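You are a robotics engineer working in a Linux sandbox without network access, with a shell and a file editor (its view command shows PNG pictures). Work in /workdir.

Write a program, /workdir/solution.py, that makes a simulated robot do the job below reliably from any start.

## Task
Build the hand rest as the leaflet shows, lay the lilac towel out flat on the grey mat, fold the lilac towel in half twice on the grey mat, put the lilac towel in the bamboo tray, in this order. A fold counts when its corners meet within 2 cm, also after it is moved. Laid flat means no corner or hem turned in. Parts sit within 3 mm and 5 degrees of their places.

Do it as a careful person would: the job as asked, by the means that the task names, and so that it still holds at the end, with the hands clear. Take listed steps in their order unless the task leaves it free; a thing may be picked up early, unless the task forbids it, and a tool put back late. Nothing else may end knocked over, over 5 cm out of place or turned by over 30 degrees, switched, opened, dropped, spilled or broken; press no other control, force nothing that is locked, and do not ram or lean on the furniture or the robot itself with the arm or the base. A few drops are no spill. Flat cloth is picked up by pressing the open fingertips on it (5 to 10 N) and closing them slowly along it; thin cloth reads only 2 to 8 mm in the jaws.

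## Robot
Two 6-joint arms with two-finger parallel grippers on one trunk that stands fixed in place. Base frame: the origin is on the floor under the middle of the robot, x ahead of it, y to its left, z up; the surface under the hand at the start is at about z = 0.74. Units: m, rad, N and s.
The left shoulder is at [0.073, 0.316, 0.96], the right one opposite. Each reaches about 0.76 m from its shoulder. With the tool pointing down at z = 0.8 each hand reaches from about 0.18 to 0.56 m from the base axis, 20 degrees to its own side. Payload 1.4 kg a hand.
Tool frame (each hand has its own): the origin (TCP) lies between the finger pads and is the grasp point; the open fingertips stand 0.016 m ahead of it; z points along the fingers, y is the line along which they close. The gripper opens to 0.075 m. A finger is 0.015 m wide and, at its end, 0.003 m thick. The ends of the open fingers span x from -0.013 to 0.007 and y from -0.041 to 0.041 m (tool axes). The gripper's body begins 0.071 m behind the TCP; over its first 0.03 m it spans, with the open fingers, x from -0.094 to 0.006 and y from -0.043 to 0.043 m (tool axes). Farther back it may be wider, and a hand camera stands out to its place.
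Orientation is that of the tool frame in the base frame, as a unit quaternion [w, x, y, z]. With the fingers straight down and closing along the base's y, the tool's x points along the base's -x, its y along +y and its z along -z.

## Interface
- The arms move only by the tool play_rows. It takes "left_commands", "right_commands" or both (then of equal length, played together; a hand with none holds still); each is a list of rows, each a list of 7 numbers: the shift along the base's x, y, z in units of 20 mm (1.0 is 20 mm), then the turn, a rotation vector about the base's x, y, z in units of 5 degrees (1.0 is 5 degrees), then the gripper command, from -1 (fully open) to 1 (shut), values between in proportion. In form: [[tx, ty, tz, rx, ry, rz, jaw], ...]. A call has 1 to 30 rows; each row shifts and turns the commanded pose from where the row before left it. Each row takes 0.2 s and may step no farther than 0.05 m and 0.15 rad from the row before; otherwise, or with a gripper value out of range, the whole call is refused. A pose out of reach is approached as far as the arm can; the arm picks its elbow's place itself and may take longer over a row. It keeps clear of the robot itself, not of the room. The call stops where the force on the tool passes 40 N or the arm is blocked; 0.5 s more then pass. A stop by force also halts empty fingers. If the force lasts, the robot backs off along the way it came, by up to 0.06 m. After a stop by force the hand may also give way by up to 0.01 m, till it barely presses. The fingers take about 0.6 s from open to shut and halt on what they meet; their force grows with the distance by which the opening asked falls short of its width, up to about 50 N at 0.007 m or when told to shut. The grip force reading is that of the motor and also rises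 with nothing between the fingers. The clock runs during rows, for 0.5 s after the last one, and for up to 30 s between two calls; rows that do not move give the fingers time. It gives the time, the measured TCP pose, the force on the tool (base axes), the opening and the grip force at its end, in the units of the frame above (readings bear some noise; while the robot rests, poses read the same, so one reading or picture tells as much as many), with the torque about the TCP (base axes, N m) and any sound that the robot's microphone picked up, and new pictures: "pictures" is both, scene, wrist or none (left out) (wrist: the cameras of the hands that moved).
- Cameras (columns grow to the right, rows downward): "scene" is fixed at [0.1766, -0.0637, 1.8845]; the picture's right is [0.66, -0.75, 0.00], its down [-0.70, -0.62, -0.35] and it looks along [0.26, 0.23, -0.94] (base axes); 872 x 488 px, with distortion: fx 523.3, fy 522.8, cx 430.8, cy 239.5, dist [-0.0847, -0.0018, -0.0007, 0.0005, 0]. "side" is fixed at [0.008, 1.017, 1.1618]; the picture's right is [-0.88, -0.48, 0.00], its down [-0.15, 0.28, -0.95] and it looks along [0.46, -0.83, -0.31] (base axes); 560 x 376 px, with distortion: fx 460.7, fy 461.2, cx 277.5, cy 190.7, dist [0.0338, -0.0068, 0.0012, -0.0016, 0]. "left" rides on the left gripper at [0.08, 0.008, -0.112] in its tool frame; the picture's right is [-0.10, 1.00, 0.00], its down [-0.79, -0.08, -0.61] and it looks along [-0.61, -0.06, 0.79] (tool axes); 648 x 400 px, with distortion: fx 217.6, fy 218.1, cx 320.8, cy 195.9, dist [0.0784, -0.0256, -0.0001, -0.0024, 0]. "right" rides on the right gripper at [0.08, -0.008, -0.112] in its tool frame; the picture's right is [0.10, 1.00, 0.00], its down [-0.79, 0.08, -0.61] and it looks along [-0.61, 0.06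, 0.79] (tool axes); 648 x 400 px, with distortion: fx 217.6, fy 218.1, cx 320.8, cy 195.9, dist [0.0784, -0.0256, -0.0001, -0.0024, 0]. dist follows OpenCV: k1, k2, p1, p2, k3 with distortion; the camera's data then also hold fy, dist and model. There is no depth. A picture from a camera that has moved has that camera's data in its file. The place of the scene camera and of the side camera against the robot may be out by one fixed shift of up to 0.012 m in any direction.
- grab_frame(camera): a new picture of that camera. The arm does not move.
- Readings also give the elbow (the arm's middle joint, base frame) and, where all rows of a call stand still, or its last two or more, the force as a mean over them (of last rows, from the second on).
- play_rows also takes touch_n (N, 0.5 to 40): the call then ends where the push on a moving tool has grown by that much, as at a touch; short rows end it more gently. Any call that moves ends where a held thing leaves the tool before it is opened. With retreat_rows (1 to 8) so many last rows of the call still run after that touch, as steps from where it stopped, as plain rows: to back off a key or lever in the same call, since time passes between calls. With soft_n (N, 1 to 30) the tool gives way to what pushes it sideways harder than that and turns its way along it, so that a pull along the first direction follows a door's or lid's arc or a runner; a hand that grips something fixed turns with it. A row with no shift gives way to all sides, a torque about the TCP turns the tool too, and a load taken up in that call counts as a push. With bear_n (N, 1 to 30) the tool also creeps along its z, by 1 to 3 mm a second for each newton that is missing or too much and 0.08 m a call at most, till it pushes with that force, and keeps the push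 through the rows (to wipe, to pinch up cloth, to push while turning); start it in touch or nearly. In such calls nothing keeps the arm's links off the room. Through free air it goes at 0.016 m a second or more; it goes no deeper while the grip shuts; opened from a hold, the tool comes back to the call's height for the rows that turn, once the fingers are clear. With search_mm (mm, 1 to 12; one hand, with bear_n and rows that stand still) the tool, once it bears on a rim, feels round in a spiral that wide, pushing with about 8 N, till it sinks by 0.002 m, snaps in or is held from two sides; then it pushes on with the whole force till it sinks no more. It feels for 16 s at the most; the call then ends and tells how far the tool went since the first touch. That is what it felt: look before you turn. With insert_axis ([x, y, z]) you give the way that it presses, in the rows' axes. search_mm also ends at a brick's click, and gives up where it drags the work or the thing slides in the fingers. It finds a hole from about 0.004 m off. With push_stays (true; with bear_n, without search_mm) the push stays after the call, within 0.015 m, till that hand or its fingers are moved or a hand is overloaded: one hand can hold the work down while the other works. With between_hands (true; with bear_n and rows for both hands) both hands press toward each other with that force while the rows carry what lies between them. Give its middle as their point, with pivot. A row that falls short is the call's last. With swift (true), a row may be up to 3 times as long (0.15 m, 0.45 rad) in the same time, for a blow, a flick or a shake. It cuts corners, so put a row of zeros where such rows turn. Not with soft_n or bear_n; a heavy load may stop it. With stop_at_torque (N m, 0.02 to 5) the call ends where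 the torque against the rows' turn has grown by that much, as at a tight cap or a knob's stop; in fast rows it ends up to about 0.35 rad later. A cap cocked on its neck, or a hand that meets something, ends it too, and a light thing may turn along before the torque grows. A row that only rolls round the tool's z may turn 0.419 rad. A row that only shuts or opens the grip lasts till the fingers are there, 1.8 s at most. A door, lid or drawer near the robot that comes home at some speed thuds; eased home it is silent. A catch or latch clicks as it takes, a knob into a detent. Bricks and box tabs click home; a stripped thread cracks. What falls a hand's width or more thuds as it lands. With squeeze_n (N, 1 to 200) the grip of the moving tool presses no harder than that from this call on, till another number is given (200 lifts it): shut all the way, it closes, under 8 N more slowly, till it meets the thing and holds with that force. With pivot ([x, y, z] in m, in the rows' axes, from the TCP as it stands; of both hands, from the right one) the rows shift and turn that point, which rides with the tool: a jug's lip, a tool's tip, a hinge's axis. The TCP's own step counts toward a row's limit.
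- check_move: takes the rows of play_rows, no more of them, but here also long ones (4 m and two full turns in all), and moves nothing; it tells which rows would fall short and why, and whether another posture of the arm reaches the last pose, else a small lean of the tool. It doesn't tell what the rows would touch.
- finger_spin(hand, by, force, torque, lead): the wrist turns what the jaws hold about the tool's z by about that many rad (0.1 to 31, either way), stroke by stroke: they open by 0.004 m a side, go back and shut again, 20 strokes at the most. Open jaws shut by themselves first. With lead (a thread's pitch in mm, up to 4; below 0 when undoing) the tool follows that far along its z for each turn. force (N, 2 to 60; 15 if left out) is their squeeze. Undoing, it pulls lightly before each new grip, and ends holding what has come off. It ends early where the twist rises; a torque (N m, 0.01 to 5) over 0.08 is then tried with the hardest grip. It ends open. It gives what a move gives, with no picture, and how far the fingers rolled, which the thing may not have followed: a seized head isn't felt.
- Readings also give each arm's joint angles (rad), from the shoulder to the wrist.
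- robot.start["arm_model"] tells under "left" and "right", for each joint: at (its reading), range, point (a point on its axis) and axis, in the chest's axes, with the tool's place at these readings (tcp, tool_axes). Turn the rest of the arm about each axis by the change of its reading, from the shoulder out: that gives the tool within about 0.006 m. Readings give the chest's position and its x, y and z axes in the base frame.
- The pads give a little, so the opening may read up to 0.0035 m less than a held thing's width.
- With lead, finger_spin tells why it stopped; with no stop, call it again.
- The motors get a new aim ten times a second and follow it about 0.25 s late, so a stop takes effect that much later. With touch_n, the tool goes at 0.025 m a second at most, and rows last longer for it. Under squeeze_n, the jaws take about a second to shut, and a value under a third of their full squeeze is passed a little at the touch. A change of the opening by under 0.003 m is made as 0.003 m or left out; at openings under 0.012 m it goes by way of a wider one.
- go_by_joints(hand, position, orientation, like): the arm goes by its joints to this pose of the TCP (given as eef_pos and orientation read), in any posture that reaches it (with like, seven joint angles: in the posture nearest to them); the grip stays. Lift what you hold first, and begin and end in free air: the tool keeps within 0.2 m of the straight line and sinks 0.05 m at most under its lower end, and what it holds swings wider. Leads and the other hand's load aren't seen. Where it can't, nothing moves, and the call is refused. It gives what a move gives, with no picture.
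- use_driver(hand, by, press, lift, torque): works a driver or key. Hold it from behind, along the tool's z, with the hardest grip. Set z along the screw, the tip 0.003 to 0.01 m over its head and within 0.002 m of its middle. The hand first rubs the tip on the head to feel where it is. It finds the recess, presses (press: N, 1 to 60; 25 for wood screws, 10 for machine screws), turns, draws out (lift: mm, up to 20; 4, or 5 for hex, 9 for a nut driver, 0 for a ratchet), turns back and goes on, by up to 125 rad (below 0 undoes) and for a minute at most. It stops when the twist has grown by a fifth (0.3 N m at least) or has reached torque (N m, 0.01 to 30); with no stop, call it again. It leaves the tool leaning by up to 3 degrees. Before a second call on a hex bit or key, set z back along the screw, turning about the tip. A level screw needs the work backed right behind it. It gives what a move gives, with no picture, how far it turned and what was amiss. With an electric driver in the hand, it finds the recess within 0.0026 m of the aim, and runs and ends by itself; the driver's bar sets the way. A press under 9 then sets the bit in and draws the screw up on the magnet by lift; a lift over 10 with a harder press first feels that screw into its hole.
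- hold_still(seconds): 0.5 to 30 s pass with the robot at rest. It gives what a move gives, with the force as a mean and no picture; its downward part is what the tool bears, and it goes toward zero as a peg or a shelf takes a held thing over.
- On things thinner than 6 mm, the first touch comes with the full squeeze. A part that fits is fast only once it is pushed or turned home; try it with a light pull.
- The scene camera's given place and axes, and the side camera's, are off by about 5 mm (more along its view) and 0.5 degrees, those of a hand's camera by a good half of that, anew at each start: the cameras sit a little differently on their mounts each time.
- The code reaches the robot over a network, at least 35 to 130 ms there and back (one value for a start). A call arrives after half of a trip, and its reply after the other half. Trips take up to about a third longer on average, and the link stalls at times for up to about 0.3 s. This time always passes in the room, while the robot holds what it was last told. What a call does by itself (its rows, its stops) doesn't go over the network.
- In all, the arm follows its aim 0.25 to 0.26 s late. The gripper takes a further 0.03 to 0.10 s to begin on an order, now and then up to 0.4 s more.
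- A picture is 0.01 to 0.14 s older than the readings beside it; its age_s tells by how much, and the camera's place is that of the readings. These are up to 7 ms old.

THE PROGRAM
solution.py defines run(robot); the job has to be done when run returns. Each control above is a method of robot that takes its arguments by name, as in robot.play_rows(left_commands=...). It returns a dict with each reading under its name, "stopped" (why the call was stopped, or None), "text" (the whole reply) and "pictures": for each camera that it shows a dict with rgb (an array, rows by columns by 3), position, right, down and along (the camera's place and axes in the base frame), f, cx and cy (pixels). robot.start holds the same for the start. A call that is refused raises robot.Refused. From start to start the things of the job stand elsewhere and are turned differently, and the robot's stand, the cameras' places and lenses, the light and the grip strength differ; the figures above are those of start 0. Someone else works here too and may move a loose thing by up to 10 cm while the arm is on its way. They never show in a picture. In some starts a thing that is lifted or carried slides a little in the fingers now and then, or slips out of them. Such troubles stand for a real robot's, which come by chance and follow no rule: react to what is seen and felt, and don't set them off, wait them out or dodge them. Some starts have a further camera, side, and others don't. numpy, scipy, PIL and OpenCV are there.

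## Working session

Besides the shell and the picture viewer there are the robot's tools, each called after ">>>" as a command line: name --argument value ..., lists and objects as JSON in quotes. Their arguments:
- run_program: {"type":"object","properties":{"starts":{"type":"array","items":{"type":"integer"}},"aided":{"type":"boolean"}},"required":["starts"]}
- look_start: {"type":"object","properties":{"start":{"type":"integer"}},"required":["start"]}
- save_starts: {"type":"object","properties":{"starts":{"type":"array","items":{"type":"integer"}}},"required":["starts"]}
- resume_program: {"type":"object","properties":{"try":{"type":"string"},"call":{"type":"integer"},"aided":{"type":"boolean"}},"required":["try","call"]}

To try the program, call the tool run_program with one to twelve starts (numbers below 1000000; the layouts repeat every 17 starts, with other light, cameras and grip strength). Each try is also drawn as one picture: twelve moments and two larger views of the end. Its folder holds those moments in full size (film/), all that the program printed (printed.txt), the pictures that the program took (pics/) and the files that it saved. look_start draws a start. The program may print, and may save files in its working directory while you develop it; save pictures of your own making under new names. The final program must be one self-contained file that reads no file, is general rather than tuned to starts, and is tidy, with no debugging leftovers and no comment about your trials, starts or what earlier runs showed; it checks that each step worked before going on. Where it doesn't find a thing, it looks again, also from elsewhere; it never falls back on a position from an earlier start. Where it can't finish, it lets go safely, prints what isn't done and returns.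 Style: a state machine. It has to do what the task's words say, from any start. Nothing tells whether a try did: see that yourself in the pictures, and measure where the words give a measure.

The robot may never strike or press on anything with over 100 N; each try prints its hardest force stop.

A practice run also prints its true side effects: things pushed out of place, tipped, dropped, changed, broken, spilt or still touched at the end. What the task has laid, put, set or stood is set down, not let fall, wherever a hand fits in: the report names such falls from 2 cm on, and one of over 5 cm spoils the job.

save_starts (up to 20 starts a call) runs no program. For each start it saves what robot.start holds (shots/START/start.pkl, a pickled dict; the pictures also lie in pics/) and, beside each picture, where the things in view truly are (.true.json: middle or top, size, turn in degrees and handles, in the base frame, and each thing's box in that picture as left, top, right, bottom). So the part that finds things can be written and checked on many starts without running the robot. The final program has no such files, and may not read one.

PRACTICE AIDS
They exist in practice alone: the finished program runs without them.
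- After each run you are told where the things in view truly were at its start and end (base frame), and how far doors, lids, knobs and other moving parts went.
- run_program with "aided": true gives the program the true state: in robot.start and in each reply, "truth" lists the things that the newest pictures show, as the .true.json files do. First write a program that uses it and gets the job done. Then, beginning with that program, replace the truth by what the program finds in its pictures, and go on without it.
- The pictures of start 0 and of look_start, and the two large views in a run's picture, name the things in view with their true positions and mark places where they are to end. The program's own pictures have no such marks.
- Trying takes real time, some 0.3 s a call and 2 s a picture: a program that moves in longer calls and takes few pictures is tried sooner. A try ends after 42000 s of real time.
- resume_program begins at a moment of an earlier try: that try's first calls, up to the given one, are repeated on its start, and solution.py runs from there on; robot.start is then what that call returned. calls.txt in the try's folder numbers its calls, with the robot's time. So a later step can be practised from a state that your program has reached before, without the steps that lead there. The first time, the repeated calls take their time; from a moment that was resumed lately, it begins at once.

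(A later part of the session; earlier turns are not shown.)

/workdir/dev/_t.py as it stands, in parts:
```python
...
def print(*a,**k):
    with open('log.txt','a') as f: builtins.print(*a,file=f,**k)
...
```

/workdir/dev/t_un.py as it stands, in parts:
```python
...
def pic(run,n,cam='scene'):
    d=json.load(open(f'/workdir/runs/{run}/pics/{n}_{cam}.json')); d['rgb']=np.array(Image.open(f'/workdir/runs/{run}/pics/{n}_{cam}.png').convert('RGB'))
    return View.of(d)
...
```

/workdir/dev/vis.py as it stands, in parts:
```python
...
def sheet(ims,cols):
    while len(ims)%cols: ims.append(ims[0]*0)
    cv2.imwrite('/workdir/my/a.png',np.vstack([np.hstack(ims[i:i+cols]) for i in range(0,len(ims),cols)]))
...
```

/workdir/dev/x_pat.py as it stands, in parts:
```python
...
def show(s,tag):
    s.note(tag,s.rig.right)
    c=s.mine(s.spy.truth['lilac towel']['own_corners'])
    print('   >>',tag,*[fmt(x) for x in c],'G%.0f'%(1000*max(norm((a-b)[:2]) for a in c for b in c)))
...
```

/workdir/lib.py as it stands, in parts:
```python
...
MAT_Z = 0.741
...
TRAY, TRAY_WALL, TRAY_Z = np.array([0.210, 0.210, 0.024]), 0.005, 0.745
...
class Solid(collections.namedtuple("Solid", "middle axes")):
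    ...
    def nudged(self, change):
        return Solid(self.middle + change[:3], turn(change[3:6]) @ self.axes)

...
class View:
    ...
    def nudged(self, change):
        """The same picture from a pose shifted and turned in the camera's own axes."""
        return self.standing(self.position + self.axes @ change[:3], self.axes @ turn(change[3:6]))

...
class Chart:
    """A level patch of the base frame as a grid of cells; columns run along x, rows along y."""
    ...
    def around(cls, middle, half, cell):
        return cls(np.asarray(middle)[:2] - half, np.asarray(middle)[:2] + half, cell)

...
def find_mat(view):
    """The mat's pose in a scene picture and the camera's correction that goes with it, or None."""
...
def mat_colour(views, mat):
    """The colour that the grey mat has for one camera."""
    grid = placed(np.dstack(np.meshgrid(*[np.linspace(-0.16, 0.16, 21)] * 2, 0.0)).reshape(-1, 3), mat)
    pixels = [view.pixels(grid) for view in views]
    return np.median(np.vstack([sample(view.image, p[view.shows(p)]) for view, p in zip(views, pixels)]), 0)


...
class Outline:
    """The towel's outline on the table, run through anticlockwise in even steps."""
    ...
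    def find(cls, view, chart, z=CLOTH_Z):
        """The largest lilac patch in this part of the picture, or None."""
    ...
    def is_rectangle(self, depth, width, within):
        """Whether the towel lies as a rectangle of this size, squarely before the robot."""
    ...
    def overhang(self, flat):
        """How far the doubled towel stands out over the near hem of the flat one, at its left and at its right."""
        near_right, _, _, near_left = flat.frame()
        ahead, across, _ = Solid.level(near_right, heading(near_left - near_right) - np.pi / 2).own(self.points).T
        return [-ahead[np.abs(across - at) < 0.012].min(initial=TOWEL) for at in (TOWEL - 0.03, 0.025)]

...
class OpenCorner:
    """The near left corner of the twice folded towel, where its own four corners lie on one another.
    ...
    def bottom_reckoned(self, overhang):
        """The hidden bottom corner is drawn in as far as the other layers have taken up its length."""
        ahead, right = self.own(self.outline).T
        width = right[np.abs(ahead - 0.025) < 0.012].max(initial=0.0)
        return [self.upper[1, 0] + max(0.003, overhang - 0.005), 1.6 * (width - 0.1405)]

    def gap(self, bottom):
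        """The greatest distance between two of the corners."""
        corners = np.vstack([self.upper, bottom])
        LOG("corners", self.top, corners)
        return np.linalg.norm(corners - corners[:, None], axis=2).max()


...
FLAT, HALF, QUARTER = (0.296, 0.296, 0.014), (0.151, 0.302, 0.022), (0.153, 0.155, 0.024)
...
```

View /workdir/my/a.png

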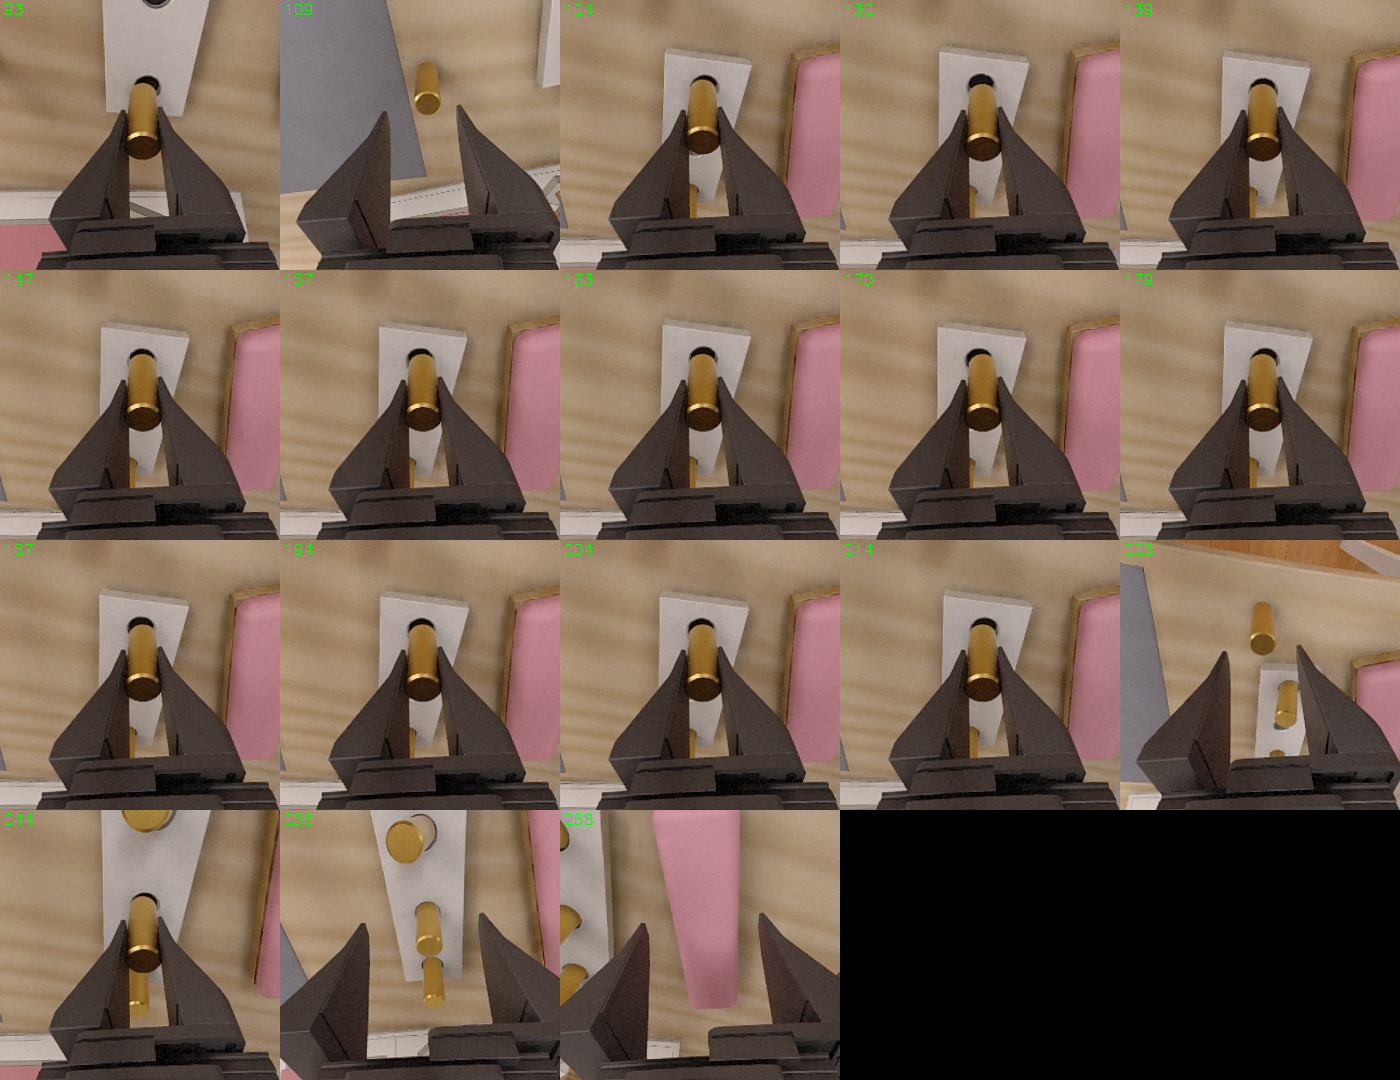

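```bash
cd /workdir && cat > dev/s_po.py <<'E'
import glob,re,numpy as np
H=[]
for f in sorted(glob.glob('/workdir/runs/0[4-9]*/log.txt')):
    if f[14:17]<'047': continue
    t=open(f).read()
    for m in re.finditer(r'== fit_post call (\d+)(.*?\n== (?:survey_parts).*?\n     T[^\n]*)',t,re.S):
        b=m[2]; rim=re.findall(r'rim (\S+)',b); pr=re.findall(r'pressed (\S+) \((.*?)\)',b); g=re.search(r' to <(\S+) (\S+) .*cost (\S+)',b)
        if not pr or not rim: continue
        P=np.array(re.findall(r' \((\d+) (-?\d+) (\d+)\)t(\d+)',b.split('\n')[-1]),float)
        if not len(P): continue
        p=P[np.argmin(np.hypot(P[:,0]-float(g[1]),P[:,1]-float(g[2])))]; tilt=min(p[3],180-p[3]); h=[1000*float(p[0]) for p in pr]; H.append(h[-1])
        if len(h)>1 or tilt>2 or not -4.5<h[-1]<-1.5: print(f[14:-8].replace('start',''),m[1],g[1],g[2],'c',g[3],'rim%.1f'%(1000*float(rim[0])),*['%.1f'%x for x in h],'|',p[2],tilt)
print(len(H),np.percentile(H,[1,5,50,95,99]))
E
python3 dev/s_po.py
```

```text
048_1 96 418.7 560.3 c 0.00 rim-4.5 8.7 8.2 -3.8 | 780.0 0.0
048_16 64 367.2 715.6 c 0.00 rim1.7 -4.6 | 780.0 0.0
052_7 121 388.5 314.6 c 0.00 rim0.3 8.0 8.3 8.3 8.2 8.0 7.8 8.2 8.0 | 782.0 17.0
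074_18 78 469.0 578.9 c 0.10 rim0.3 -4.9 | 780.0 0.0
074_32 112 504.9 456.5 c 0.00 rim3.2 -1.2 | 780.0 0.0
079_35 95 427.3 557.1 c 0.00 rim-4.8 9.3 8.7 -3.1 | 780.0 0.0
093_136 66 429.1 627.6 c 0.30 rim3.1 -24.0 -26.6 | 751.0 90.0
301 [-4.48 -4.22 -3.43 -2.8  -2.41]
```

```bash
cd /workdir && awk '/== fit_post call 121/{p=1} /== fit_cushion/{p=0} p' runs/052_start7/log.txt | sed 's/cushion([^)]*)y[-0-9]*t[0-9]*//' | cut -c1-200 | head -64; ls runs/052_start7 | head -80 | grep png | tr '\n' ' '
```

```text
== fit_post call 121 t=178.3 real=231
[123] post <325.1 423.9 772.6 | -0.0 0.0 -0.0> plan(from <323.4 424.1 772.5 | 0.0 0.0 25.2> to <388.5 314.6 780.1 | 0.0 0.0 2.5> lift 0.035 cost 0.00 w 0.021)
[127] took s13 l p=(323 423 777) w=21.0
     T st foot(459 314 749)y-180t0  (459 314 780)t0 (324 421 773)t0 (529 314 780)t0
[133] rim 0.000314
[135] share foot 0.956 (2 0 1)
[135] over <460.3 314.9 750.2 | -0.0 -0.1 -0.1> <-2.7 0.2 1.0 | -0.0 -0.0 -0.0> 0.735
[136] over s14 l p=(386 313 803) w=21.0
     T st foot(459 314 749)y-180t0  (459 314 780)t0 (388 312 789)t0 (529 314 780)t0
[142] pressed 0.00803 (-2 0 8)
[143] pressed s15 l p=(388 315 793) w=21.0
     T st foot(459 314 749)y-180t0  (459 314 780)t0 (389 314 780)t1 (529 314 780)t0
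[145] share foot 0.968 (1 -0 1)
[145] over <460.8 314.5 750.7 | 0.0 -0.2 -0.0> <-0.6 0.0 0.4 | -0.1 0.0 0.0> 0.794
[146] over s16 l p=(389 315 803) w=21.0
     T st foot(459 314 749)y-180t0  (459 314 780)t0 (390 314 788)t0 (529 314 780)t0
[152] pressed 0.00828 (-2 0 8)
[153] pressed s17 l p=(389 315 793) w=21.0
     T st foot(459 314 749)y-180t0  (459 314 780)t0 (390 314 780)t2 (529 314 780)t0
[155] share foot 0.979 (0 -1 -0)
[155] over <461.1 314.0 750.4 | -0.0 -0.2 -0.0> <-1.0 -0.3 -0.3 | -0.0 -0.0 0.0> 0.8
[156] over s18 l p=(390 315 802) w=21.0
     T st foot(459 314 749)y-180t0  (459 314 780)t0 (390 314 788)t2 (529 314 780)t0
[161] pressed 0.00828 (-4 -0 8)
[162] pressed s19 l p=(389 314 793) w=21.0
     T st foot(459 314 749)y-180t0  (459 314 780)t0 (390 314 780)t1 (529 314 780)t0
[164] share foot 0.948 (0 1 1)
[164] over <461.4 314.8 750.7 | 0.0 -0.2 0.0> <-0.0 0.1 0.3 | -0.0 0.1 0.0> 0.794
[165] over s20 l p=(390 315 803) w=21.0
     T st foot(459 314 749)y-180t0  (459 314 780)t0 (391 314 789)t2 (529 314 780)t0
[171] pressed 0.00816 (-4 1 8)
[172] pressed s21 l p=(389 316 793) w=21.0
     T st foot(459 314 749)y-180t0  (459 314 780)t0 (390 315 780)t2 (529 314 780)t0
[174] share foot 1 (-0 -0 0)
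[174] over <461.0 314.4 750.7 | -0.0 -0.2 -0.1> <-0.1 -0.3 -0.0 | 0.0 0.0 -0.0> 0.8
[175] over s22 l p=(390 315 802) w=21.0
     T st foot(459 314 749)y-180t0  (459 314 780)t0 (390 315 788)t2 (529 314 780)t0
[181] pressed 0.00799 (-5 -1 8)
[182] pressed s23 l p=(388 314 793) w=21.0
     T st foot(459 314 749)y-180t0  (459 314 780)t0 (390 314 780)t2 (529 314 780)t0
[184] share foot 0.911 (-0 1 -0)
[184] over <460.8 315.1 750.1 | -0.0 -0.0 0.1> <0.3 0.4 -0.4 | -0.0 0.1 0.0> 0.794
[185] over s24 l p=(391 315 804) w=21.0
     T st foot(459 314 749)y-180t0  (459 314 780)t0 (392 314 789)t2 (529 314 780)t0
[191] pressed 0.00781 (-4 2 8)
[192] pressed s25 l p=(389 317 793) w=21.0
     T st foot(459 314 749)y-180t0  (459 314 780)t0 (390 315 780)t2 (529 314 780)t0
[194] share foot 0.925 (0 -1 0)
[194] over <460.9 314.3 750.3 | -0.0 -0.1 -0.1> <0.0 0.1 0.1 | 0.0 0.0 -0.0> 0.771
[195] over s26 l p=(391 315 803) w=21.0
     T st foot(459 314 749)y-180t0  (459 314 780)t0 (392 314 789)t1 (529 314 780)t0
[201] pressed 0.00816 (-4 -1 8)
[202] pressed s27 l p=(389 314 793) w=21.0
     T st foot(459 314 749)y-180t0  (459 314 780)t0 (390 314 780)t2 (529 314 780)t0
[204] share foot 0.917 (-0 1 0)
[204] over <460.6 315.0 750.4 | -0.0 -0.1 0.1> <-0.2 -0.1 0.1 | 0.0 0.1 0.0> 0.771
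[205] over s28 l p=(391 315 803) w=21.0
     T st foot(459 314 749)y-180t0  (459 314 780)t0 (391 314 789)t1 (529 314 780)t0
[211] pressed 0.00799 (4 1 8)
[212] pressed s29 l p=(397 316 793) w=21.0
     T st foot(459 314 749)y-180t0  (459 314 780)t0 (394 315 781)t11 (529 314 780)t0
[214] share foot 0.98 (-0 -1 1)
[214] over <460.5 314.1 750.8 | -0.0 -0.2 -0.0> <-7.2 -0.5 0.4 | 0.0 0.0 0.0> 0.692
[215] over s30 l p=(395 315 803) w=21.0
film.png s001_survey_parts_scene.png s002_took_left.png s003_carried_left.png s004_survey_parts_scene.png s005_took_left.png s006_over_left.png s007_pressed_left.png s008_survey_parts_scene.png s009_took_left.png s010_over_left.png s011_pressed_left.png s012_survey_parts_scene.png s013_took_left.png s014_over_left.png s015_pressed_left.png s016_over_left.png s017_pressed_left.png s018_over_left.png s019_pressed_left.png s020_over_left.png s021_pressed_left.png s022_over_left.png s023_pressed_left.png s024_over_left.png s025_pressed_left.png s026_over_left.png s027_pressed_left.png s028_over_left.png s029_pressed_left.png s030_over_left.png s031_survey_parts_scene.png s032_foot_left.png s033_cushion_left.png s034_took_left.png s035_carried_left.png s036_pressed_left.png s037_pressed_left.png s038_pressed_left.png 
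```

```bash
cd /workdir && cat dev/t_un.py; cat dev/s_h.py
```

```text
from vis import *
import json
from PIL import Image
def pic(run,n,cam='scene'):
    d=json.load(open(f'/workdir/runs/{run}/pics/{n}_{cam}.json')); d['rgb']=np.array(Image.open(f'/workdir/runs/{run}/pics/{n}_{cam}.png').convert('RGB'))
    return View.of(d)
def setup(run):
    v=pic(run,sorted(os.path.basename(f)[:3] for f in glob.glob(f'/workdir/runs/{run}/pics/*_scene.png'))[1]); mat,ch=find_mat(v); g=mat_colour([v.nudged(ch)],mat)
    def get(n):
        v=pic(run,n); v.grey=g; return v.nudged(ch)
    return mat,get
if __name__=='__main__':
    mat,get=setup('087_start100'); print(mat)
    for n in ['053','076','097','123','148','153']:
        v=get(n); b=Bench(v,mat); print(n,b.foot.middle,b.cushion.middle,b.filled,[(p.middle[:2],stands(p)) for p in b.posts])
    v=get('053'); c=colours(v)
    t=tints(v,0.8)
    im=np.hstack([v.image[190:350,210:450,::-1],np.dstack([c['gold'][190:350,210:450]*255]*3),np.dstack([c['wood'][190:350,210:450]*255]*3)])
    v=get('148'); c=colours(v)
    im2=np.hstack([v.image[190:350,210:450,::-1],np.dstack([c['gold'][190:350,210:450]*255]*3),np.dstack([c['wood'][190:350,210:450]*255]*3)])
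    cv2.imwrite('/workdir/my/a.png',cv2.resize(np.vstack([im,im2]).astype(np.uint8),None,fx=2.5,fy=2.5))
from vis import *
import re
# fold 1 T-B; fold 2: T-left, T-right, B-right against B-left: held, after, in the tray
def parse(l): return np.array([[int(x) for x in m.split()] for m in re.findall(r'\(([-\d ]+)\)',l)])
def cycles(runs):
    R=[]
    for d in sorted(sum((glob.glob(f'/workdir/runs/{a}_start*') for a in runs),[]),key=lambda d:(d.split('/')[-1][:3],int(d.split('start')[1]))):
        L=open(d+'/log.txt').read().split('\n'); r=None; last=None; act=None
        for i,l in enumerate(L):
            if l.startswith('== '):
                st=l.split()[1]
                if st=='first_fold':
                    c=last; m=c.mean(0); order=[int(np.argmax((c-m)[:,:2]@v)) for v in ([-1,1],[1,1],[1,-1],[-1,-1])]
                    r=dict(d=d,name=d.split('/')[-1].replace('start','')[1:],flat=c[order],call=int(l.split()[3]),v={},bad=''); R.append(r)
                if st in('first_fold','second_fold','put_away'): act=st[0]
                elif st not in('survey_towel','recover') and not st.startswith('check'): act=None
            if not act: 
                if l.startswith('     T open'): last=parse(l)
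                continue
            if re.match(r'\[\d+\] gap ',l): r[act+'est']=1000*float(l.split()[2])
            if l.startswith('     variant'): r['v']=eval(l[13:])
            if l and l[0] not in ' [=': r['bad']+=act+':'+l.split(': ')[-1][:30]+';'
            if l.startswith('     T open'):
                last=parse(l); h=L[i-1].split(); tag=h[1]
                if tag=='area': tag=''; r[act+'pic']=int(h[0][1:])
                elif 'w=' in h[-1]: r[act+tag+'w']=float(h[-1][2:]); r[act+tag+'p']=parse(L[i-1]); r[act+'hand']=h[3]; r[act+tag+'pic']=int(h[2][1:])
                r[act+tag]=last[order]; r[act+tag+'open']=float(l.split()[2])
    return R
G=lambda c:max(norm((a-b)[:2]) for a in c for b in c)
if __name__=='__main__':
    f=lambda v:'%3d%4d'%tuple(v[:2]); S=lambda c,ks=(1,2,3):','.join(f(c[k]-c[0]) for k in ks)
    for r in sorted(cycles(sys.argv[1:]),key=lambda r:os.environ.get('K') and str([r['v'].get(k) for k in os.environ['K'].split(',')]) or ''):
        o=f"{r['name']:6s}"+' '.join(str(len(v) if isinstance(v,tuple) else v) for v in r['v'].values())
        if 'f' in r: c=r['f']; o+=f" L{f(c[1]-c[0])} R{f(c[2]-c[3])}"
        if 's' in r and 'sfolded' in r: o+=f" |{r['shand']} {r['spinchedw']} {S(r['s'])} G{G(r['s']):2.0f}/{r.get('sest',0):2.0f}"
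        if 'p' in r and 'pdown' in r: o+=f" |{r['ppinchedw']} {S(r['p'])} G{G(r['p']):2.0f}/{r.get('pest',0):2.0f}"
        print(o,r['bad'])
```

```bash
cd /workdir && cat > dev/t_rep.py <<'E'
from t_un import *
def nums(run): return [('%03d'%n) for n in sorted(int(os.path.basename(f).split('_')[0]) for f in glob.glob(f'/workdir/runs/{run}/pics/*_scene.png'))]
def setup(run):
    v=pic(run,nums(run)[1]); mat,ch=find_mat(v); g=mat_colour([v.nudged(ch)],mat)
    def get(n):
        v=pic(run,n); v.grey=g; return v.nudged(ch)
    return mat,get
if __name__=='__main__':
  for run in sys.argv[1:]:
    mat,get=setup(run); flat=None; oh=[0,0]; print('\n##',run,end='')
    for n in nums(run)[6:]:
        v=get(n); t=Outline.find(v,Chart(mat[:2] + [-0.32, -0.65], mat[:2] + [0.42, 0.35], 0.002))
        if t.is_rectangle(*FLAT): flat=t; print(f'\n{n} F',end=' ')
        elif t.is_rectangle(*HALF) and flat: oh=t.overhang(flat); print(f'{n} H {oh[0]*1e3:.0f},{oh[1]*1e3:.0f}',end=' ')
        elif t.is_rectangle(*QUARTER):
            tr=t.middle[1]<mat[1]-0.2; c=OpenCorner(v,t.middle,TRAY_Z if tr else MAT_Z); b=c.bottom_reckoned(oh[0])
            print(n,'T' if tr else 'Q',f'{c.gap(b)*1e3:.0f}',*(['[%.0f %.0f]'%tuple(1e3*np.array(u)) for u in [*c.upper[1::2],b]] if tr else []),end=' ')
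        else: print('.',end='')
E
cd dev; python3 t_rep.py 094_start164 094_start165 094_start166 094_start170
```

```text
## 094_start164........
293 F 324 H 10,6 341 Q 22 369 T 21 [-17 -5] [-12 -11] [-13 -17] .
409 F 428 H 3,8 445 Q 33 ..
512 F 531 H 1,6 547 Q 31 .
582 F 612 H 11,8 628 Q 28 644 T 29 [-1 -12] [19 -22] [5 -6] .
682 F 701 H 0,10 717 Q 18 744 T 17 [2 5] [16 -5] [5 3] .
782 F 812 H 10,4 828 Q 33 .
863 F 882 H 2,6 898 Q 26 914 T 24 [3 -8] [15 -19] [6 -8] .
952 F 982 H 25,10 ...
1053 F 1072 H 12,3 1088 Q 25 1104 T 31 [2 -12] [18 -25] [8 -10] .
1142 F 1161 H 2,8 1177 Q 24 1193 T 22 [1 -3] [13 -18] [4 -9] ..
1249 F 1268 H 7,5 1284 Q 24 1300 T 21 [5 -5] [17 -13] [8 4] .
1338 F 1368 H 10,6 1384 Q 24 1400 T 20 [-16 -6] [-7 -19] [-11 -12] 1415 T 20 [-17 -8] [-10 -17] [-12 -15] .
1462 F .
1512 F 1531 H 17,6 1547 Q 23 1563 T 28 [1 -10] [16 -23] [13 -9] .
1623 F 1642 H 5,6 1658 Q 30 ..
1722 F 1752 H 9,6 1768 Q 29 1780 Q 30 ....
1879 F 1920 H 10,20 .
1955 F 1974 H 2,5 1990 Q 33 .
2025 F 2044 H 14,6 2060 Q 26 2087 T 31 [-0 -4] [21 -23] [9 -8] 
## 094_start165....
319 F 339 H 11,7 343 H 13,7 347 H 12,7 351 H 13,7 .
388 F 409 H 2,3 427 Q 27 444 T 35 [-6 2] [25 -16] [-3 -4] .
482 F 502 H 2,14 519 Q 34 533 Q 33 ....
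657 F 677 H 10,10 694 Q 18 710 T 21 [-1 -16] [4 -21] [5 -14] ..
766 F 786 H 4,7 803 Q 39 ....
902 F 922 H 14,6 939 Q 29 ..
1004 F 1024 H 14,6 1041 Q 24 1057 T 22 [0 -12] [11 -20] [9 -12] ..
1115 F 1134 H 5,4 1151 Q 22 1167 T 15 [-3 -5] [6 -14] [-0 -7] .
1204 F 1224 H 4,7 1241 Q 20 1257 T 20 [1 -11] [11 -17] [4 -15] .
1294 F 
1314 F 
1332 F 1352 H 11,6 1369 Q 26 1385 T 20 [-1 -6] [12 -16] [5 -6] ..
1454 F 1474 H 13,4 1491 Q 25 1507 T 21 [-4 -8] [10 -18] [3 -9] .
1544 F 1564 H 5,8 1581 Q 19 1597 T 18 [-3 -11] [3 -18] [0 -11] 
## 094_start166....
234 F 254 H 13,4 271 Q 30 .
309 F 329 H 6,14 346 Q 36 359 Q 29 ...
447 F 466 H 9,7 482 Q 31 494 Q 25 ...
604 F 
623 F 642 H 10,4 658 Q 23 674 T 19 [2 -13] [8 -18] [7 -3] ..
732 F 752 H 0,3 768 Q 33 781 Q 33 ...
866 F 885 H 1,9 901 Q 24 917 T 18 [3 -8] [9 -16] [6 -4] ....
999 F 1019 H 24,8 ..
1074 F 1093 H 4,3 1109 Q 29 ..
1164 F 1184 H 17,4 1200 Q 23 1216 T 20 [1 -5] [11 -16] [12 -1] ...
1293 F 1312 H 2,13 1328 Q 28 ..
1384 F 1403 H 1,8 1419 Q 28 1435 T 20 [0 5] [10 -13] [3 3] ..
1492 F 1511 H 15,6 1527 Q 31 ...
1601 F 1620 H 8,4 1636 Q 21 1652 T 19 [2 -4] [11 -15] [5 -3] 
## 094_start170....
239 F 261 H 17,8 279 Q 20 296 T 20 [1 -9] [10 -17] [13 3] ..
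357 F 378 H 17,4 394 Q 27 411 T 19 [1 -13] [7 -17] [13 -11] ..
472 F 492 H 17,4 509 Q 18 525 T 19 [0 -13] [5 -19] [12 -2] ...
601 F 621 H 17,6 638 Q 25 654 T 20 [-4 -6] [9 -18] [8 2] ..
722 F 742 H 17,6 758 Q 19 774 T 23 [1 -17] [5 -22] [12 -12] ..
842 F 862 H 11,8 879 Q 19 895 T 23 [0 0] [16 -17] [6 -3] ..
952 F 972 H 8,7 999 Q 29 ......
1126 F 1146 H 24,36 ..
1200 F 1220 H 17,10 1247 Q 27 1263 T 23 [-2 -6] [9 -21] [10 -5] .
1302 F 1322 H 23,4 ..
1377 F 1397 H 19,15 1414 Q 21 1430 T 19 [-4 -12] [1 -19] [9 -9] ..
1487 F 1507 H 13,5 1524 Q 22 1540 T 17 [-8 -4] [-2 -11] [0 6] 
```

```bash
cd /workdir && for r in 074 075 076 077 078 079 080 081 082 083 084 085 086; do d=$(ls -d runs/${r}_* | head -1); echo $r $(ls -d runs/${r}_* | wc -l) $(grep -h '^FOLD_ENDS' $d/solution.py) $(grep -h 'short = ' $d/solution.py); done; cd dev; python3 s_h.py 081 082 083 084 085 086 | cut -c1-125
```

```text
074 12
075 1
076 1
077 1
078 1
079 12
080 12
081 12 short = PAR["in2"][hand.side] + 7 NOTES.md __pycache__ b.sh build.sh dev lib.py log.txt my pics runs shots solution.py src src_ctx5a start0 (np.clip(hand.width, 0.0038, 0.005) - 0.0042)
082 12 FOLD_ENDS = {"left": (0.003, -0.004), "right": (0.009, 0.026)} short = 0.016 + 7 NOTES.md __pycache__ b.sh build.sh dev lib.py log.txt my pics runs shots solution.py src src_ctx5a start0 (np.clip(hand.width, 0.0038, 0.005) - 0.0042)
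083 1 FOLD_ENDS = {"left": (0.003, -0.007), "right": (0.009, 0.026)} short = 0.016 + 7 NOTES.md __pycache__ b.sh build.sh dev lib.py log.txt my pics runs shots solution.py src src_ctx5a start0 (np.clip(hand.width, 0.0038, 0.005) - 0.0042)
084 1 FOLD_ENDS = {"left": (0.003, -0.007), "right": (0.009, 0.026)} short = 0.016 + 7 NOTES.md __pycache__ b.sh build.sh dev lib.py log.txt my pics runs shots solution.py src src_ctx5a start0 (np.clip(hand.width, 0.0038, 0.005) - 0.0042)
085 1 FOLD_ENDS = {"left": (0.003, -0.007), "right": (0.009, 0.026)} short = 0.016 + 7 NOTES.md __pycache__ b.sh build.sh dev lib.py log.txt my pics runs shots solution.py src src_ctx5a start0 (np.clip(hand.width, 0.0038, 0.005) - 0.0042)
086 1 FOLD_ENDS = {"left": (0.003, -0.007), "right": (0.009, 0.026)} short = 0.016 + 7 NOTES.md __pycache__ b.sh build.sh dev lib.py log.txt my pics runs shots solution.py src src_ctx5a start0 (np.clip(hand.width, 0.0038, 0.005) - 0.0042)
81_59  L 58 -93 R287  49 f:the towel slipped out of the f;
81_59  L  0   6 R -4  19 |r 4.2   0   7,  0  14,  3  12 G14/17 |4.9   1  11, -1  14, -3   7 G14/12 s:a hand did not get over 
81_59  L 10  10 R -6  19 |r 4.2  11  14,  0  12, 11  16 G19/18 |8.4   7  17, -7  11, -5  11 G18/15 s:a hand did not get over 
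81_59  L  1   3 R -6  19 |r 4.2  -4  12, -5  17,  3  17 G18/20 |6.8   0  14, -2  16, -1  11 G16/21 s:a hand did not get over 
81_60  L -3   4 R  0  15 |r 4.2  -4   5,-10   0, -3  -2 G10/13 |7.0   0   7, -7   5, -7  -2 G11/ 9 s:a hand did not get over 
81_60  L-27  -1 R -4  17 
81_60  L-36  -6 R -3  21 
81_60  L-31   4 R -3  13 
81_61  L-29   7 R-31  16 
81_61  L-30 -11 R -5  18 
81_61  L 11  -1 R  0  14 |r 4.3   5   0,  2   1,  4  -2 G 5/13 |4.6   5   3,  2   2, -6 -11 G18/14 s:a hand did not get over 
81_61  L  1   3 R -4  20 |r 4.1   3   6, -7  -1,  0  -2 G12/16 |6.4   1   6, -6   4, -8  -9 G17/13 s:a hand did not get over 
81_64  L -1   7 R  2  23 |r 4.3  -1   7, -2   8,  0   1 G 8/15 |6.1   0   9, -1  11, -6  -4 G16/18 s:a hand did not get over 
81_64  L  3   4 R  1  17 |r 4.3   4   7, -4   3, -3   3 G 9/23 |6.8   5  10, -4  11, -7   3 G14/12 s:a hand did not get over 
81_64  L  2   1 R  7  17 s:a hand did not get over the to;
81_64  L -6   0 R-18  11 
81_66  L-17  13 R-13  12 
81_66  L  4   6 R-31  18 
81_66  L-14   3 R -9   8 |l 4.1 -14  -5, -8  22, -9  -4 G28/ 0 s:a hand did not get over the to;
81_66  L  0   4 R  2  10 |l 4.1  -1   3,  3  29, -5   6 G29/31 |6.0   2   0,  8  16, -6  -4 G24/24 s:a hand did not get over 
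81_67  L-10   9 R-20  13 |l 3.9  -9   9, -7  18, 13  17 G23/25 |6.7 -10  12,-11  21,  2  15 G24/22 s:a hand did not get over 
81_67  L  4  11 R -3   8 |l 4.2   5  12, -2  21,  6   8 G21/29 |7.0   6  14, -1  22,  1   5 G22/17 s:a hand did not get over 
81_67  L  4  11 R  0  22 |l 3.9   6   9, -2  17,  6   8 G17/23 |6.4   5   9, -5  18, -4   4 G19/19 s:a hand did not get over 
81_68  L-28  -1 R -6  20 
81_68  L -3  10 R -7  19 |l 4.0  -1   7, -5  23,  4  11 G24/28 |5.0   2   5, -8  20, -5   6 G22/22 s:a hand did not get over 
81_68  L-30   2 R -1  15 
81_68  L-32   1 R -3  18 
81_69  L  3  32 R  5  21 |r 4.3  -2  35, -8  32,-11  29 G35/19 |4.8  25  18, 21  16,  9   8 G31/32 s:a hand did not get over 
81_69  L293 -10 R291  -9 f:the towel slipped out of the f;
81_69  L  2  10 R  0  16 |r 4.5   5  13, -2   5,  7  -4 G17/22 |5.0   5  13, -3   5, -5  -8 G23/24 s:a hand did not get over 
81_69  L  1  15 R -5  18 |r 4.6   4  19, -2  13,  2  13 G19/18 |4.1  11  20,  3  13,  5  11 G23/17 s:a hand did not get over 
81_70  L  1   8 R -2  22 |r 4.0   1   9, -6  13,  0   4 G14/26 |6.7   1   9, -6  12, -6  -2 G14/15 s:a hand did not get over 
81_70  L  4   5 R 14  19 |r 4.3   3   8, -2   2,-10   2 G14/18 |4.7   8  10,  4   6,-11   1 G21/24 s:a hand did not get over 
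81_70  L  0  -1 R -3  14 |r 4.3  -5   5, -6   8, -2   4 G10/21 |4.5  -1   8, -3  11, -5   1 G11/16 s:a hand did not get over 
81_72  L-33  -3 R -3  22 
81_72  L  2   9 R -4  21 |r 3.8   2  10, -6   5,  2   6 G10/23 |6.3   2  13, -4  10, -2   4 G13/17 s:a hand did not get over 
81_72  L-36   1 R -8  15 
81_72  L-25   2 R -6  15 
81_73  L-26   2 R  1  22 
81_73  L -4   0 R -2  18 |r 4.5  -5   1,  0   2,  3  -2 G 9/18 |4.4  -1   5,  5   7,  0  -8 G16/14 s:a hand did not get over 
81_73  L-29  -6 R  1  18 
81_73  L -1   2 R -3  20 s:a hand did not get over the to;
82_71  L-25   5 R-23  10 
82_71  L  0  12 R  1  14 |l 4.0   0  10, -3  19, -4   6 G19/26 |6.7   2   9, -9  20,-11   6 G22/20 
82_71  L -3   5 R -7  17 |l 3.8  -5  10,  1  14,  4   3 G14/23 |6.1  -1  12,  4  12,  1  -1 G13/11 p:END 3;
82_77  L -4   7 R-23  19 
82_77  L -4   3 R -5  18 |r 4.3 -10  10, -7  17,  1  12 G18/21 |6.1  -5  12, -6  14, -5   6 G15/13 p:END 2;
82_78  L-18  15 R-40  23 
82_78  L  5  14 R  1  19 |r 4.2   7  16, -3  12,  2  14 G17/ 0 
82_78  L -4   7 R -5  18 |r 4.2  -5   7, -9  14,  0   9 G17/ 0 
82_78  L-10  13 R -6  17 |r 4.2 -13  13, -9  23, -4  18 G25/24 |7.1  -8  13, -4  18, -4   8 G18/21 
82_78  L  2   6 R -1  15 |r 4.2   3   6,  1  10,  5   1 G10/20 |6.3   0   6,  0   9, -4  -8 G17/18 
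82_78  L -4   8 R -5  16 |r 4.2  -5  10, -4   9,  7  10 G12/18 |5.9  -1  12,  2   9,  5   6 G12/14 p:END 6;
82_83  L -1   6 R  5   9 |l 4.2  -1   6,  7  22,  7   0 G23/28 |6.4   1   4,  8  16,  0  -6 G23/25 
82_83  L-51   4 R-11  11 
82_83  L-22   8 R  8  12 
82_83  L-27  -3 R-26  -1 
82_83  L-17   7 R -7   7 
82_83  L -3   2 R -3  11 |l 3.9  -3   3, -2  13, -1  -2 G15/22 |5.0   1   8, -2  14, -4  -2 G16/16 p:END 6;
82_84  L  7  16 R -3  18 |l 4.1   5  11,  0  13,  2   5 G13/18 |6.7  11  17,  6  19,  5   9 G20/ 0 
82_84  L  3  18 R -3  25 |l 4.1   2  13,  4  16, 11   5 G16/23 |7.5   3  13,  0  17,  0   3 G17/16 p:END 2;
82_85  L -9   7 R -4  15 |l 3.7 -10   2,  1  26,  0   8 G26/33 
82_85  L -2   5 R -6  14 |l 6.3  -5  12, -1  14,  3  10 G14/23 |4.8   1  13,  2  11, -2   5 G13/ 9 p:END 2;
82_86  L -7  11 R  3  18 |r 4.1  -7  11,  2  16,  7   3 G16/26 |7.6  -2  10,  3  16,  1   0 G16/18 
82_86  L -1  15 R  0  17 |r 4.1   0  14, -2   4,  2   0 G14/15 |6.2   1  16, -1   9, -3  -3 G19/21 
82_86  L-29  11 R -7  17 
82_86  L  0   8 R -5  17 |r 4.3   1  10,  4   7, 16  -2 G19/21 |6.2   3  10,  6  10,  5  -5 G15/15 p:END 4;
82_87  L -5   4 R  1  11 |r 4.1  -6   5,  4  12,  1  -2 G14/27 |6.1  -4   8,  6  12, -2  -9 G22/15 p:END 1;
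82_89  L -5   9 R -4  17 |r 4.1  -5  11,  1  15,  6  12 G15/18 |6.4  -3  13,  1  15,  3   7 G15/14 p:END 1;
82_90  L  0  11 R -7  14 |r 3.8  -3  12,  4  16,  9   7 G16/24 |6.2  -1  15,  4  18,  1   4 G18/10 p:END 1;
82_91  L -7   6 R -3  13 |r 4.4  -6   8, -4   3,  1  -5 G15/16 |5.3  -4   5, -4   1, -7 -15 G20/20 
82_91  L  1   4 R -2  15 |r 4.8  -1   2, -4   3, -1  -7 G10/22 |4.6   1   6,  4   3,  2 -11 G17/23 
82_91  L  0   8 R  3  15 |r 4.6   3  16,  5  -2,  2  -2 G18/24 |6.2   6  17,  4   2, -5   0 G20/20 
82_91  L -4   6 R -1  19 |r 4.6  -4  12, -1  12,  2   6 G13/19 |4.8  -2  15,  2  14, -2   2 G15/15 p:END 4;
```

```bash
cd /workdir && cat > dev/t_rs.py <<'E'
from t_rep import *
ims=[]
for a in sys.argv[1:]:
    run,ns=a.split(':'); mat,get=setup(run)
    for n in ns.split(','):
        v=get('%03d'%int(n)); t=Outline.find(v,Chart(mat[:2] + [-0.32, -0.65], mat[:2] + [0.42, 0.35], 0.002)); marks=[]; half=0.18
        if t.is_rectangle(*QUARTER):
            tr=t.middle[1]<mat[1]-0.2; c=OpenCorner(v,t.middle,TRAY_Z if tr else MAT_Z); marks=[c.top+u[0]*c.ahead+u[1]*c.right for u in c.upper]; half=0.1
        ims.append(show(v,Chart.around(t.middle,half,0.001),None,260,0.757,marks,run[-3:]+' '+n))
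sheet(ims,6)
E
cd dev; python3 t_rs.py 094_start164:428,445,531,547,812,828,612,628,644,1072,1088,1104 094_start165:409,427,444,786,803,939 094_start166:254,271,329,346,752,768
```

```text
(no output)
```

View /workdir/my/a.png

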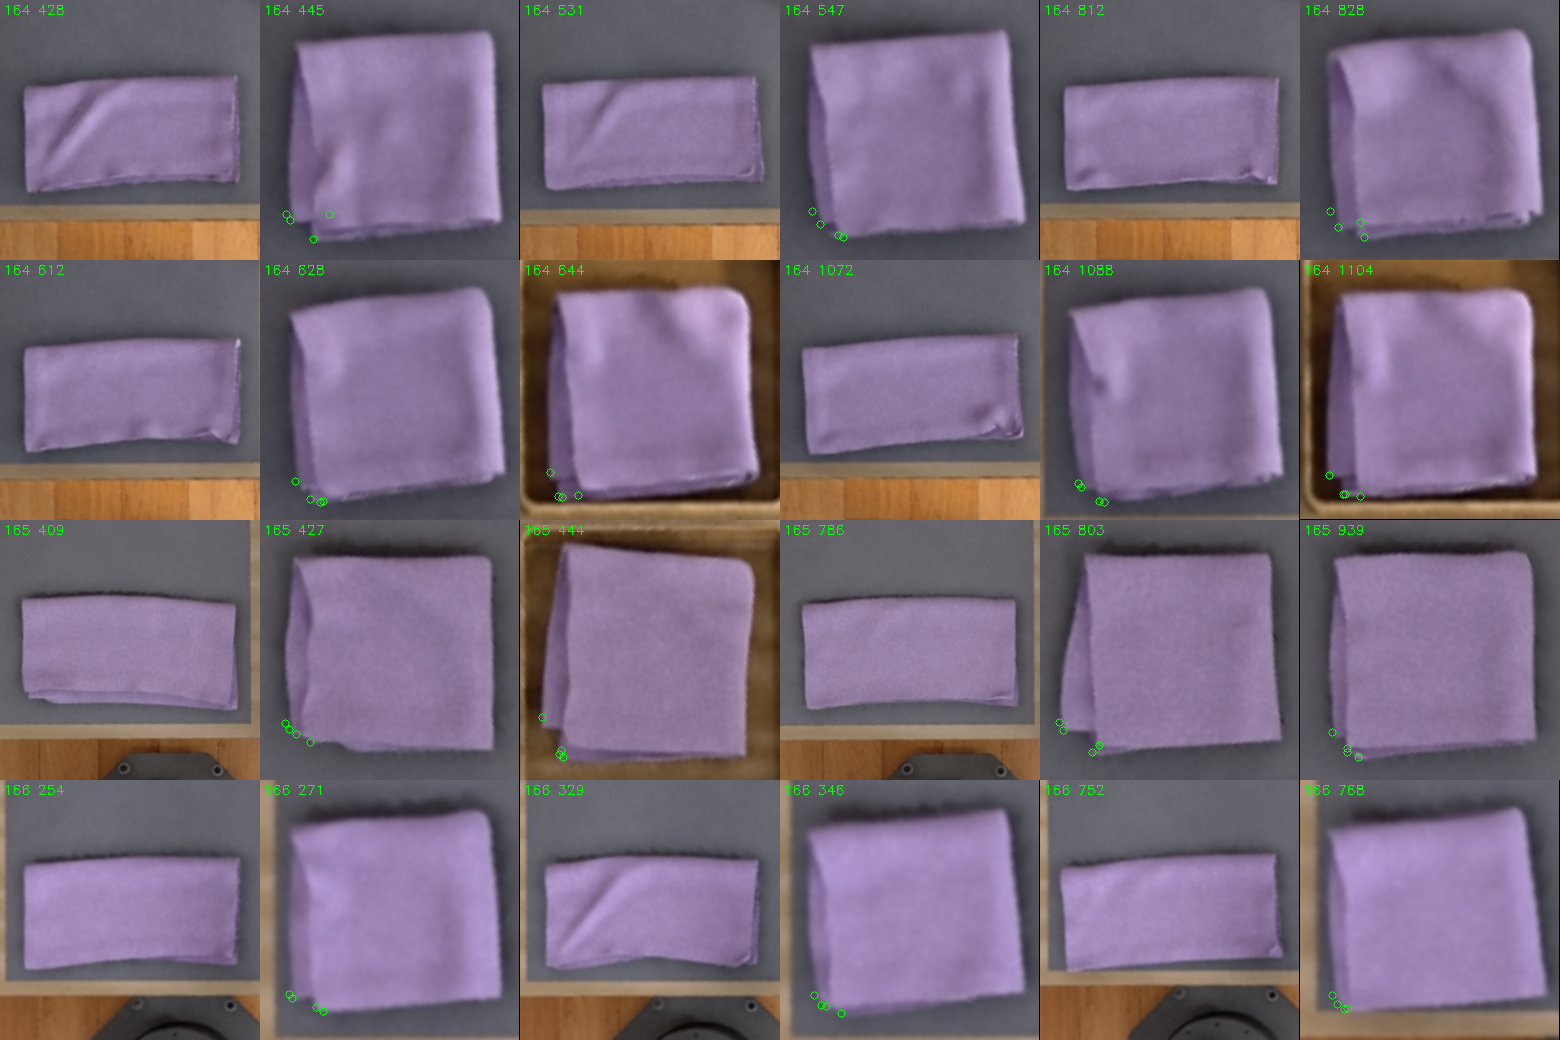

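```bash
cd /workdir; grep -l straighten_fold runs/*/solution.py | cut -c6-8 | uniq | tr '\n' ' '; echo; for r in $(ls runs | cut -c1-3 | uniq | sed -n '50,86p'); do d=$(ls -d runs/${r}_* | head -1); grep -h -o -E '^ *def \w+' $d/solution.py | awk '{print $2}' | sort -u > /tmp/cur; echo $r $(ls -d runs/${r}_* | wc -l) $(comm -13 /tmp/prev /tmp/cur 2>/dev/null | head -12 | tr '\n' ' '); cp /tmp/cur /tmp/prev; done
```

```text
074 075 076 077 078 079 080 081 082 083 084 085 086 093 
052 12
053 1 init probe slide
054 1 cycle spine_pinch
055 1
056 1
057 1
058 1
059 1
060 1
061 1
062 1
063 1
064 1 init probe
065 1
066 1
067 1
068 1
069 1
070 1 _init best_hem best_lead off_arm outermost pull_open pull_towel runway take_top_layer tips unfold_towel
071 1
072 1
073 1
074 12 _ct _ff lk
075 1
076 1
077 1
078 1 take_closed_corner
079 12
080 12 check_first_fold check_second_fold corner_gap fold_anew overhang robot_stand top_edge
081 12 peek
082 12 bottom_reckoned bottom_seen foot_hooks gap look_from_low may_fold_anew
083 1 failures
084 1
085 1
086 1 drag
087 12
088 6grep: runs/088_start100/solution.py: No such file or directory
```

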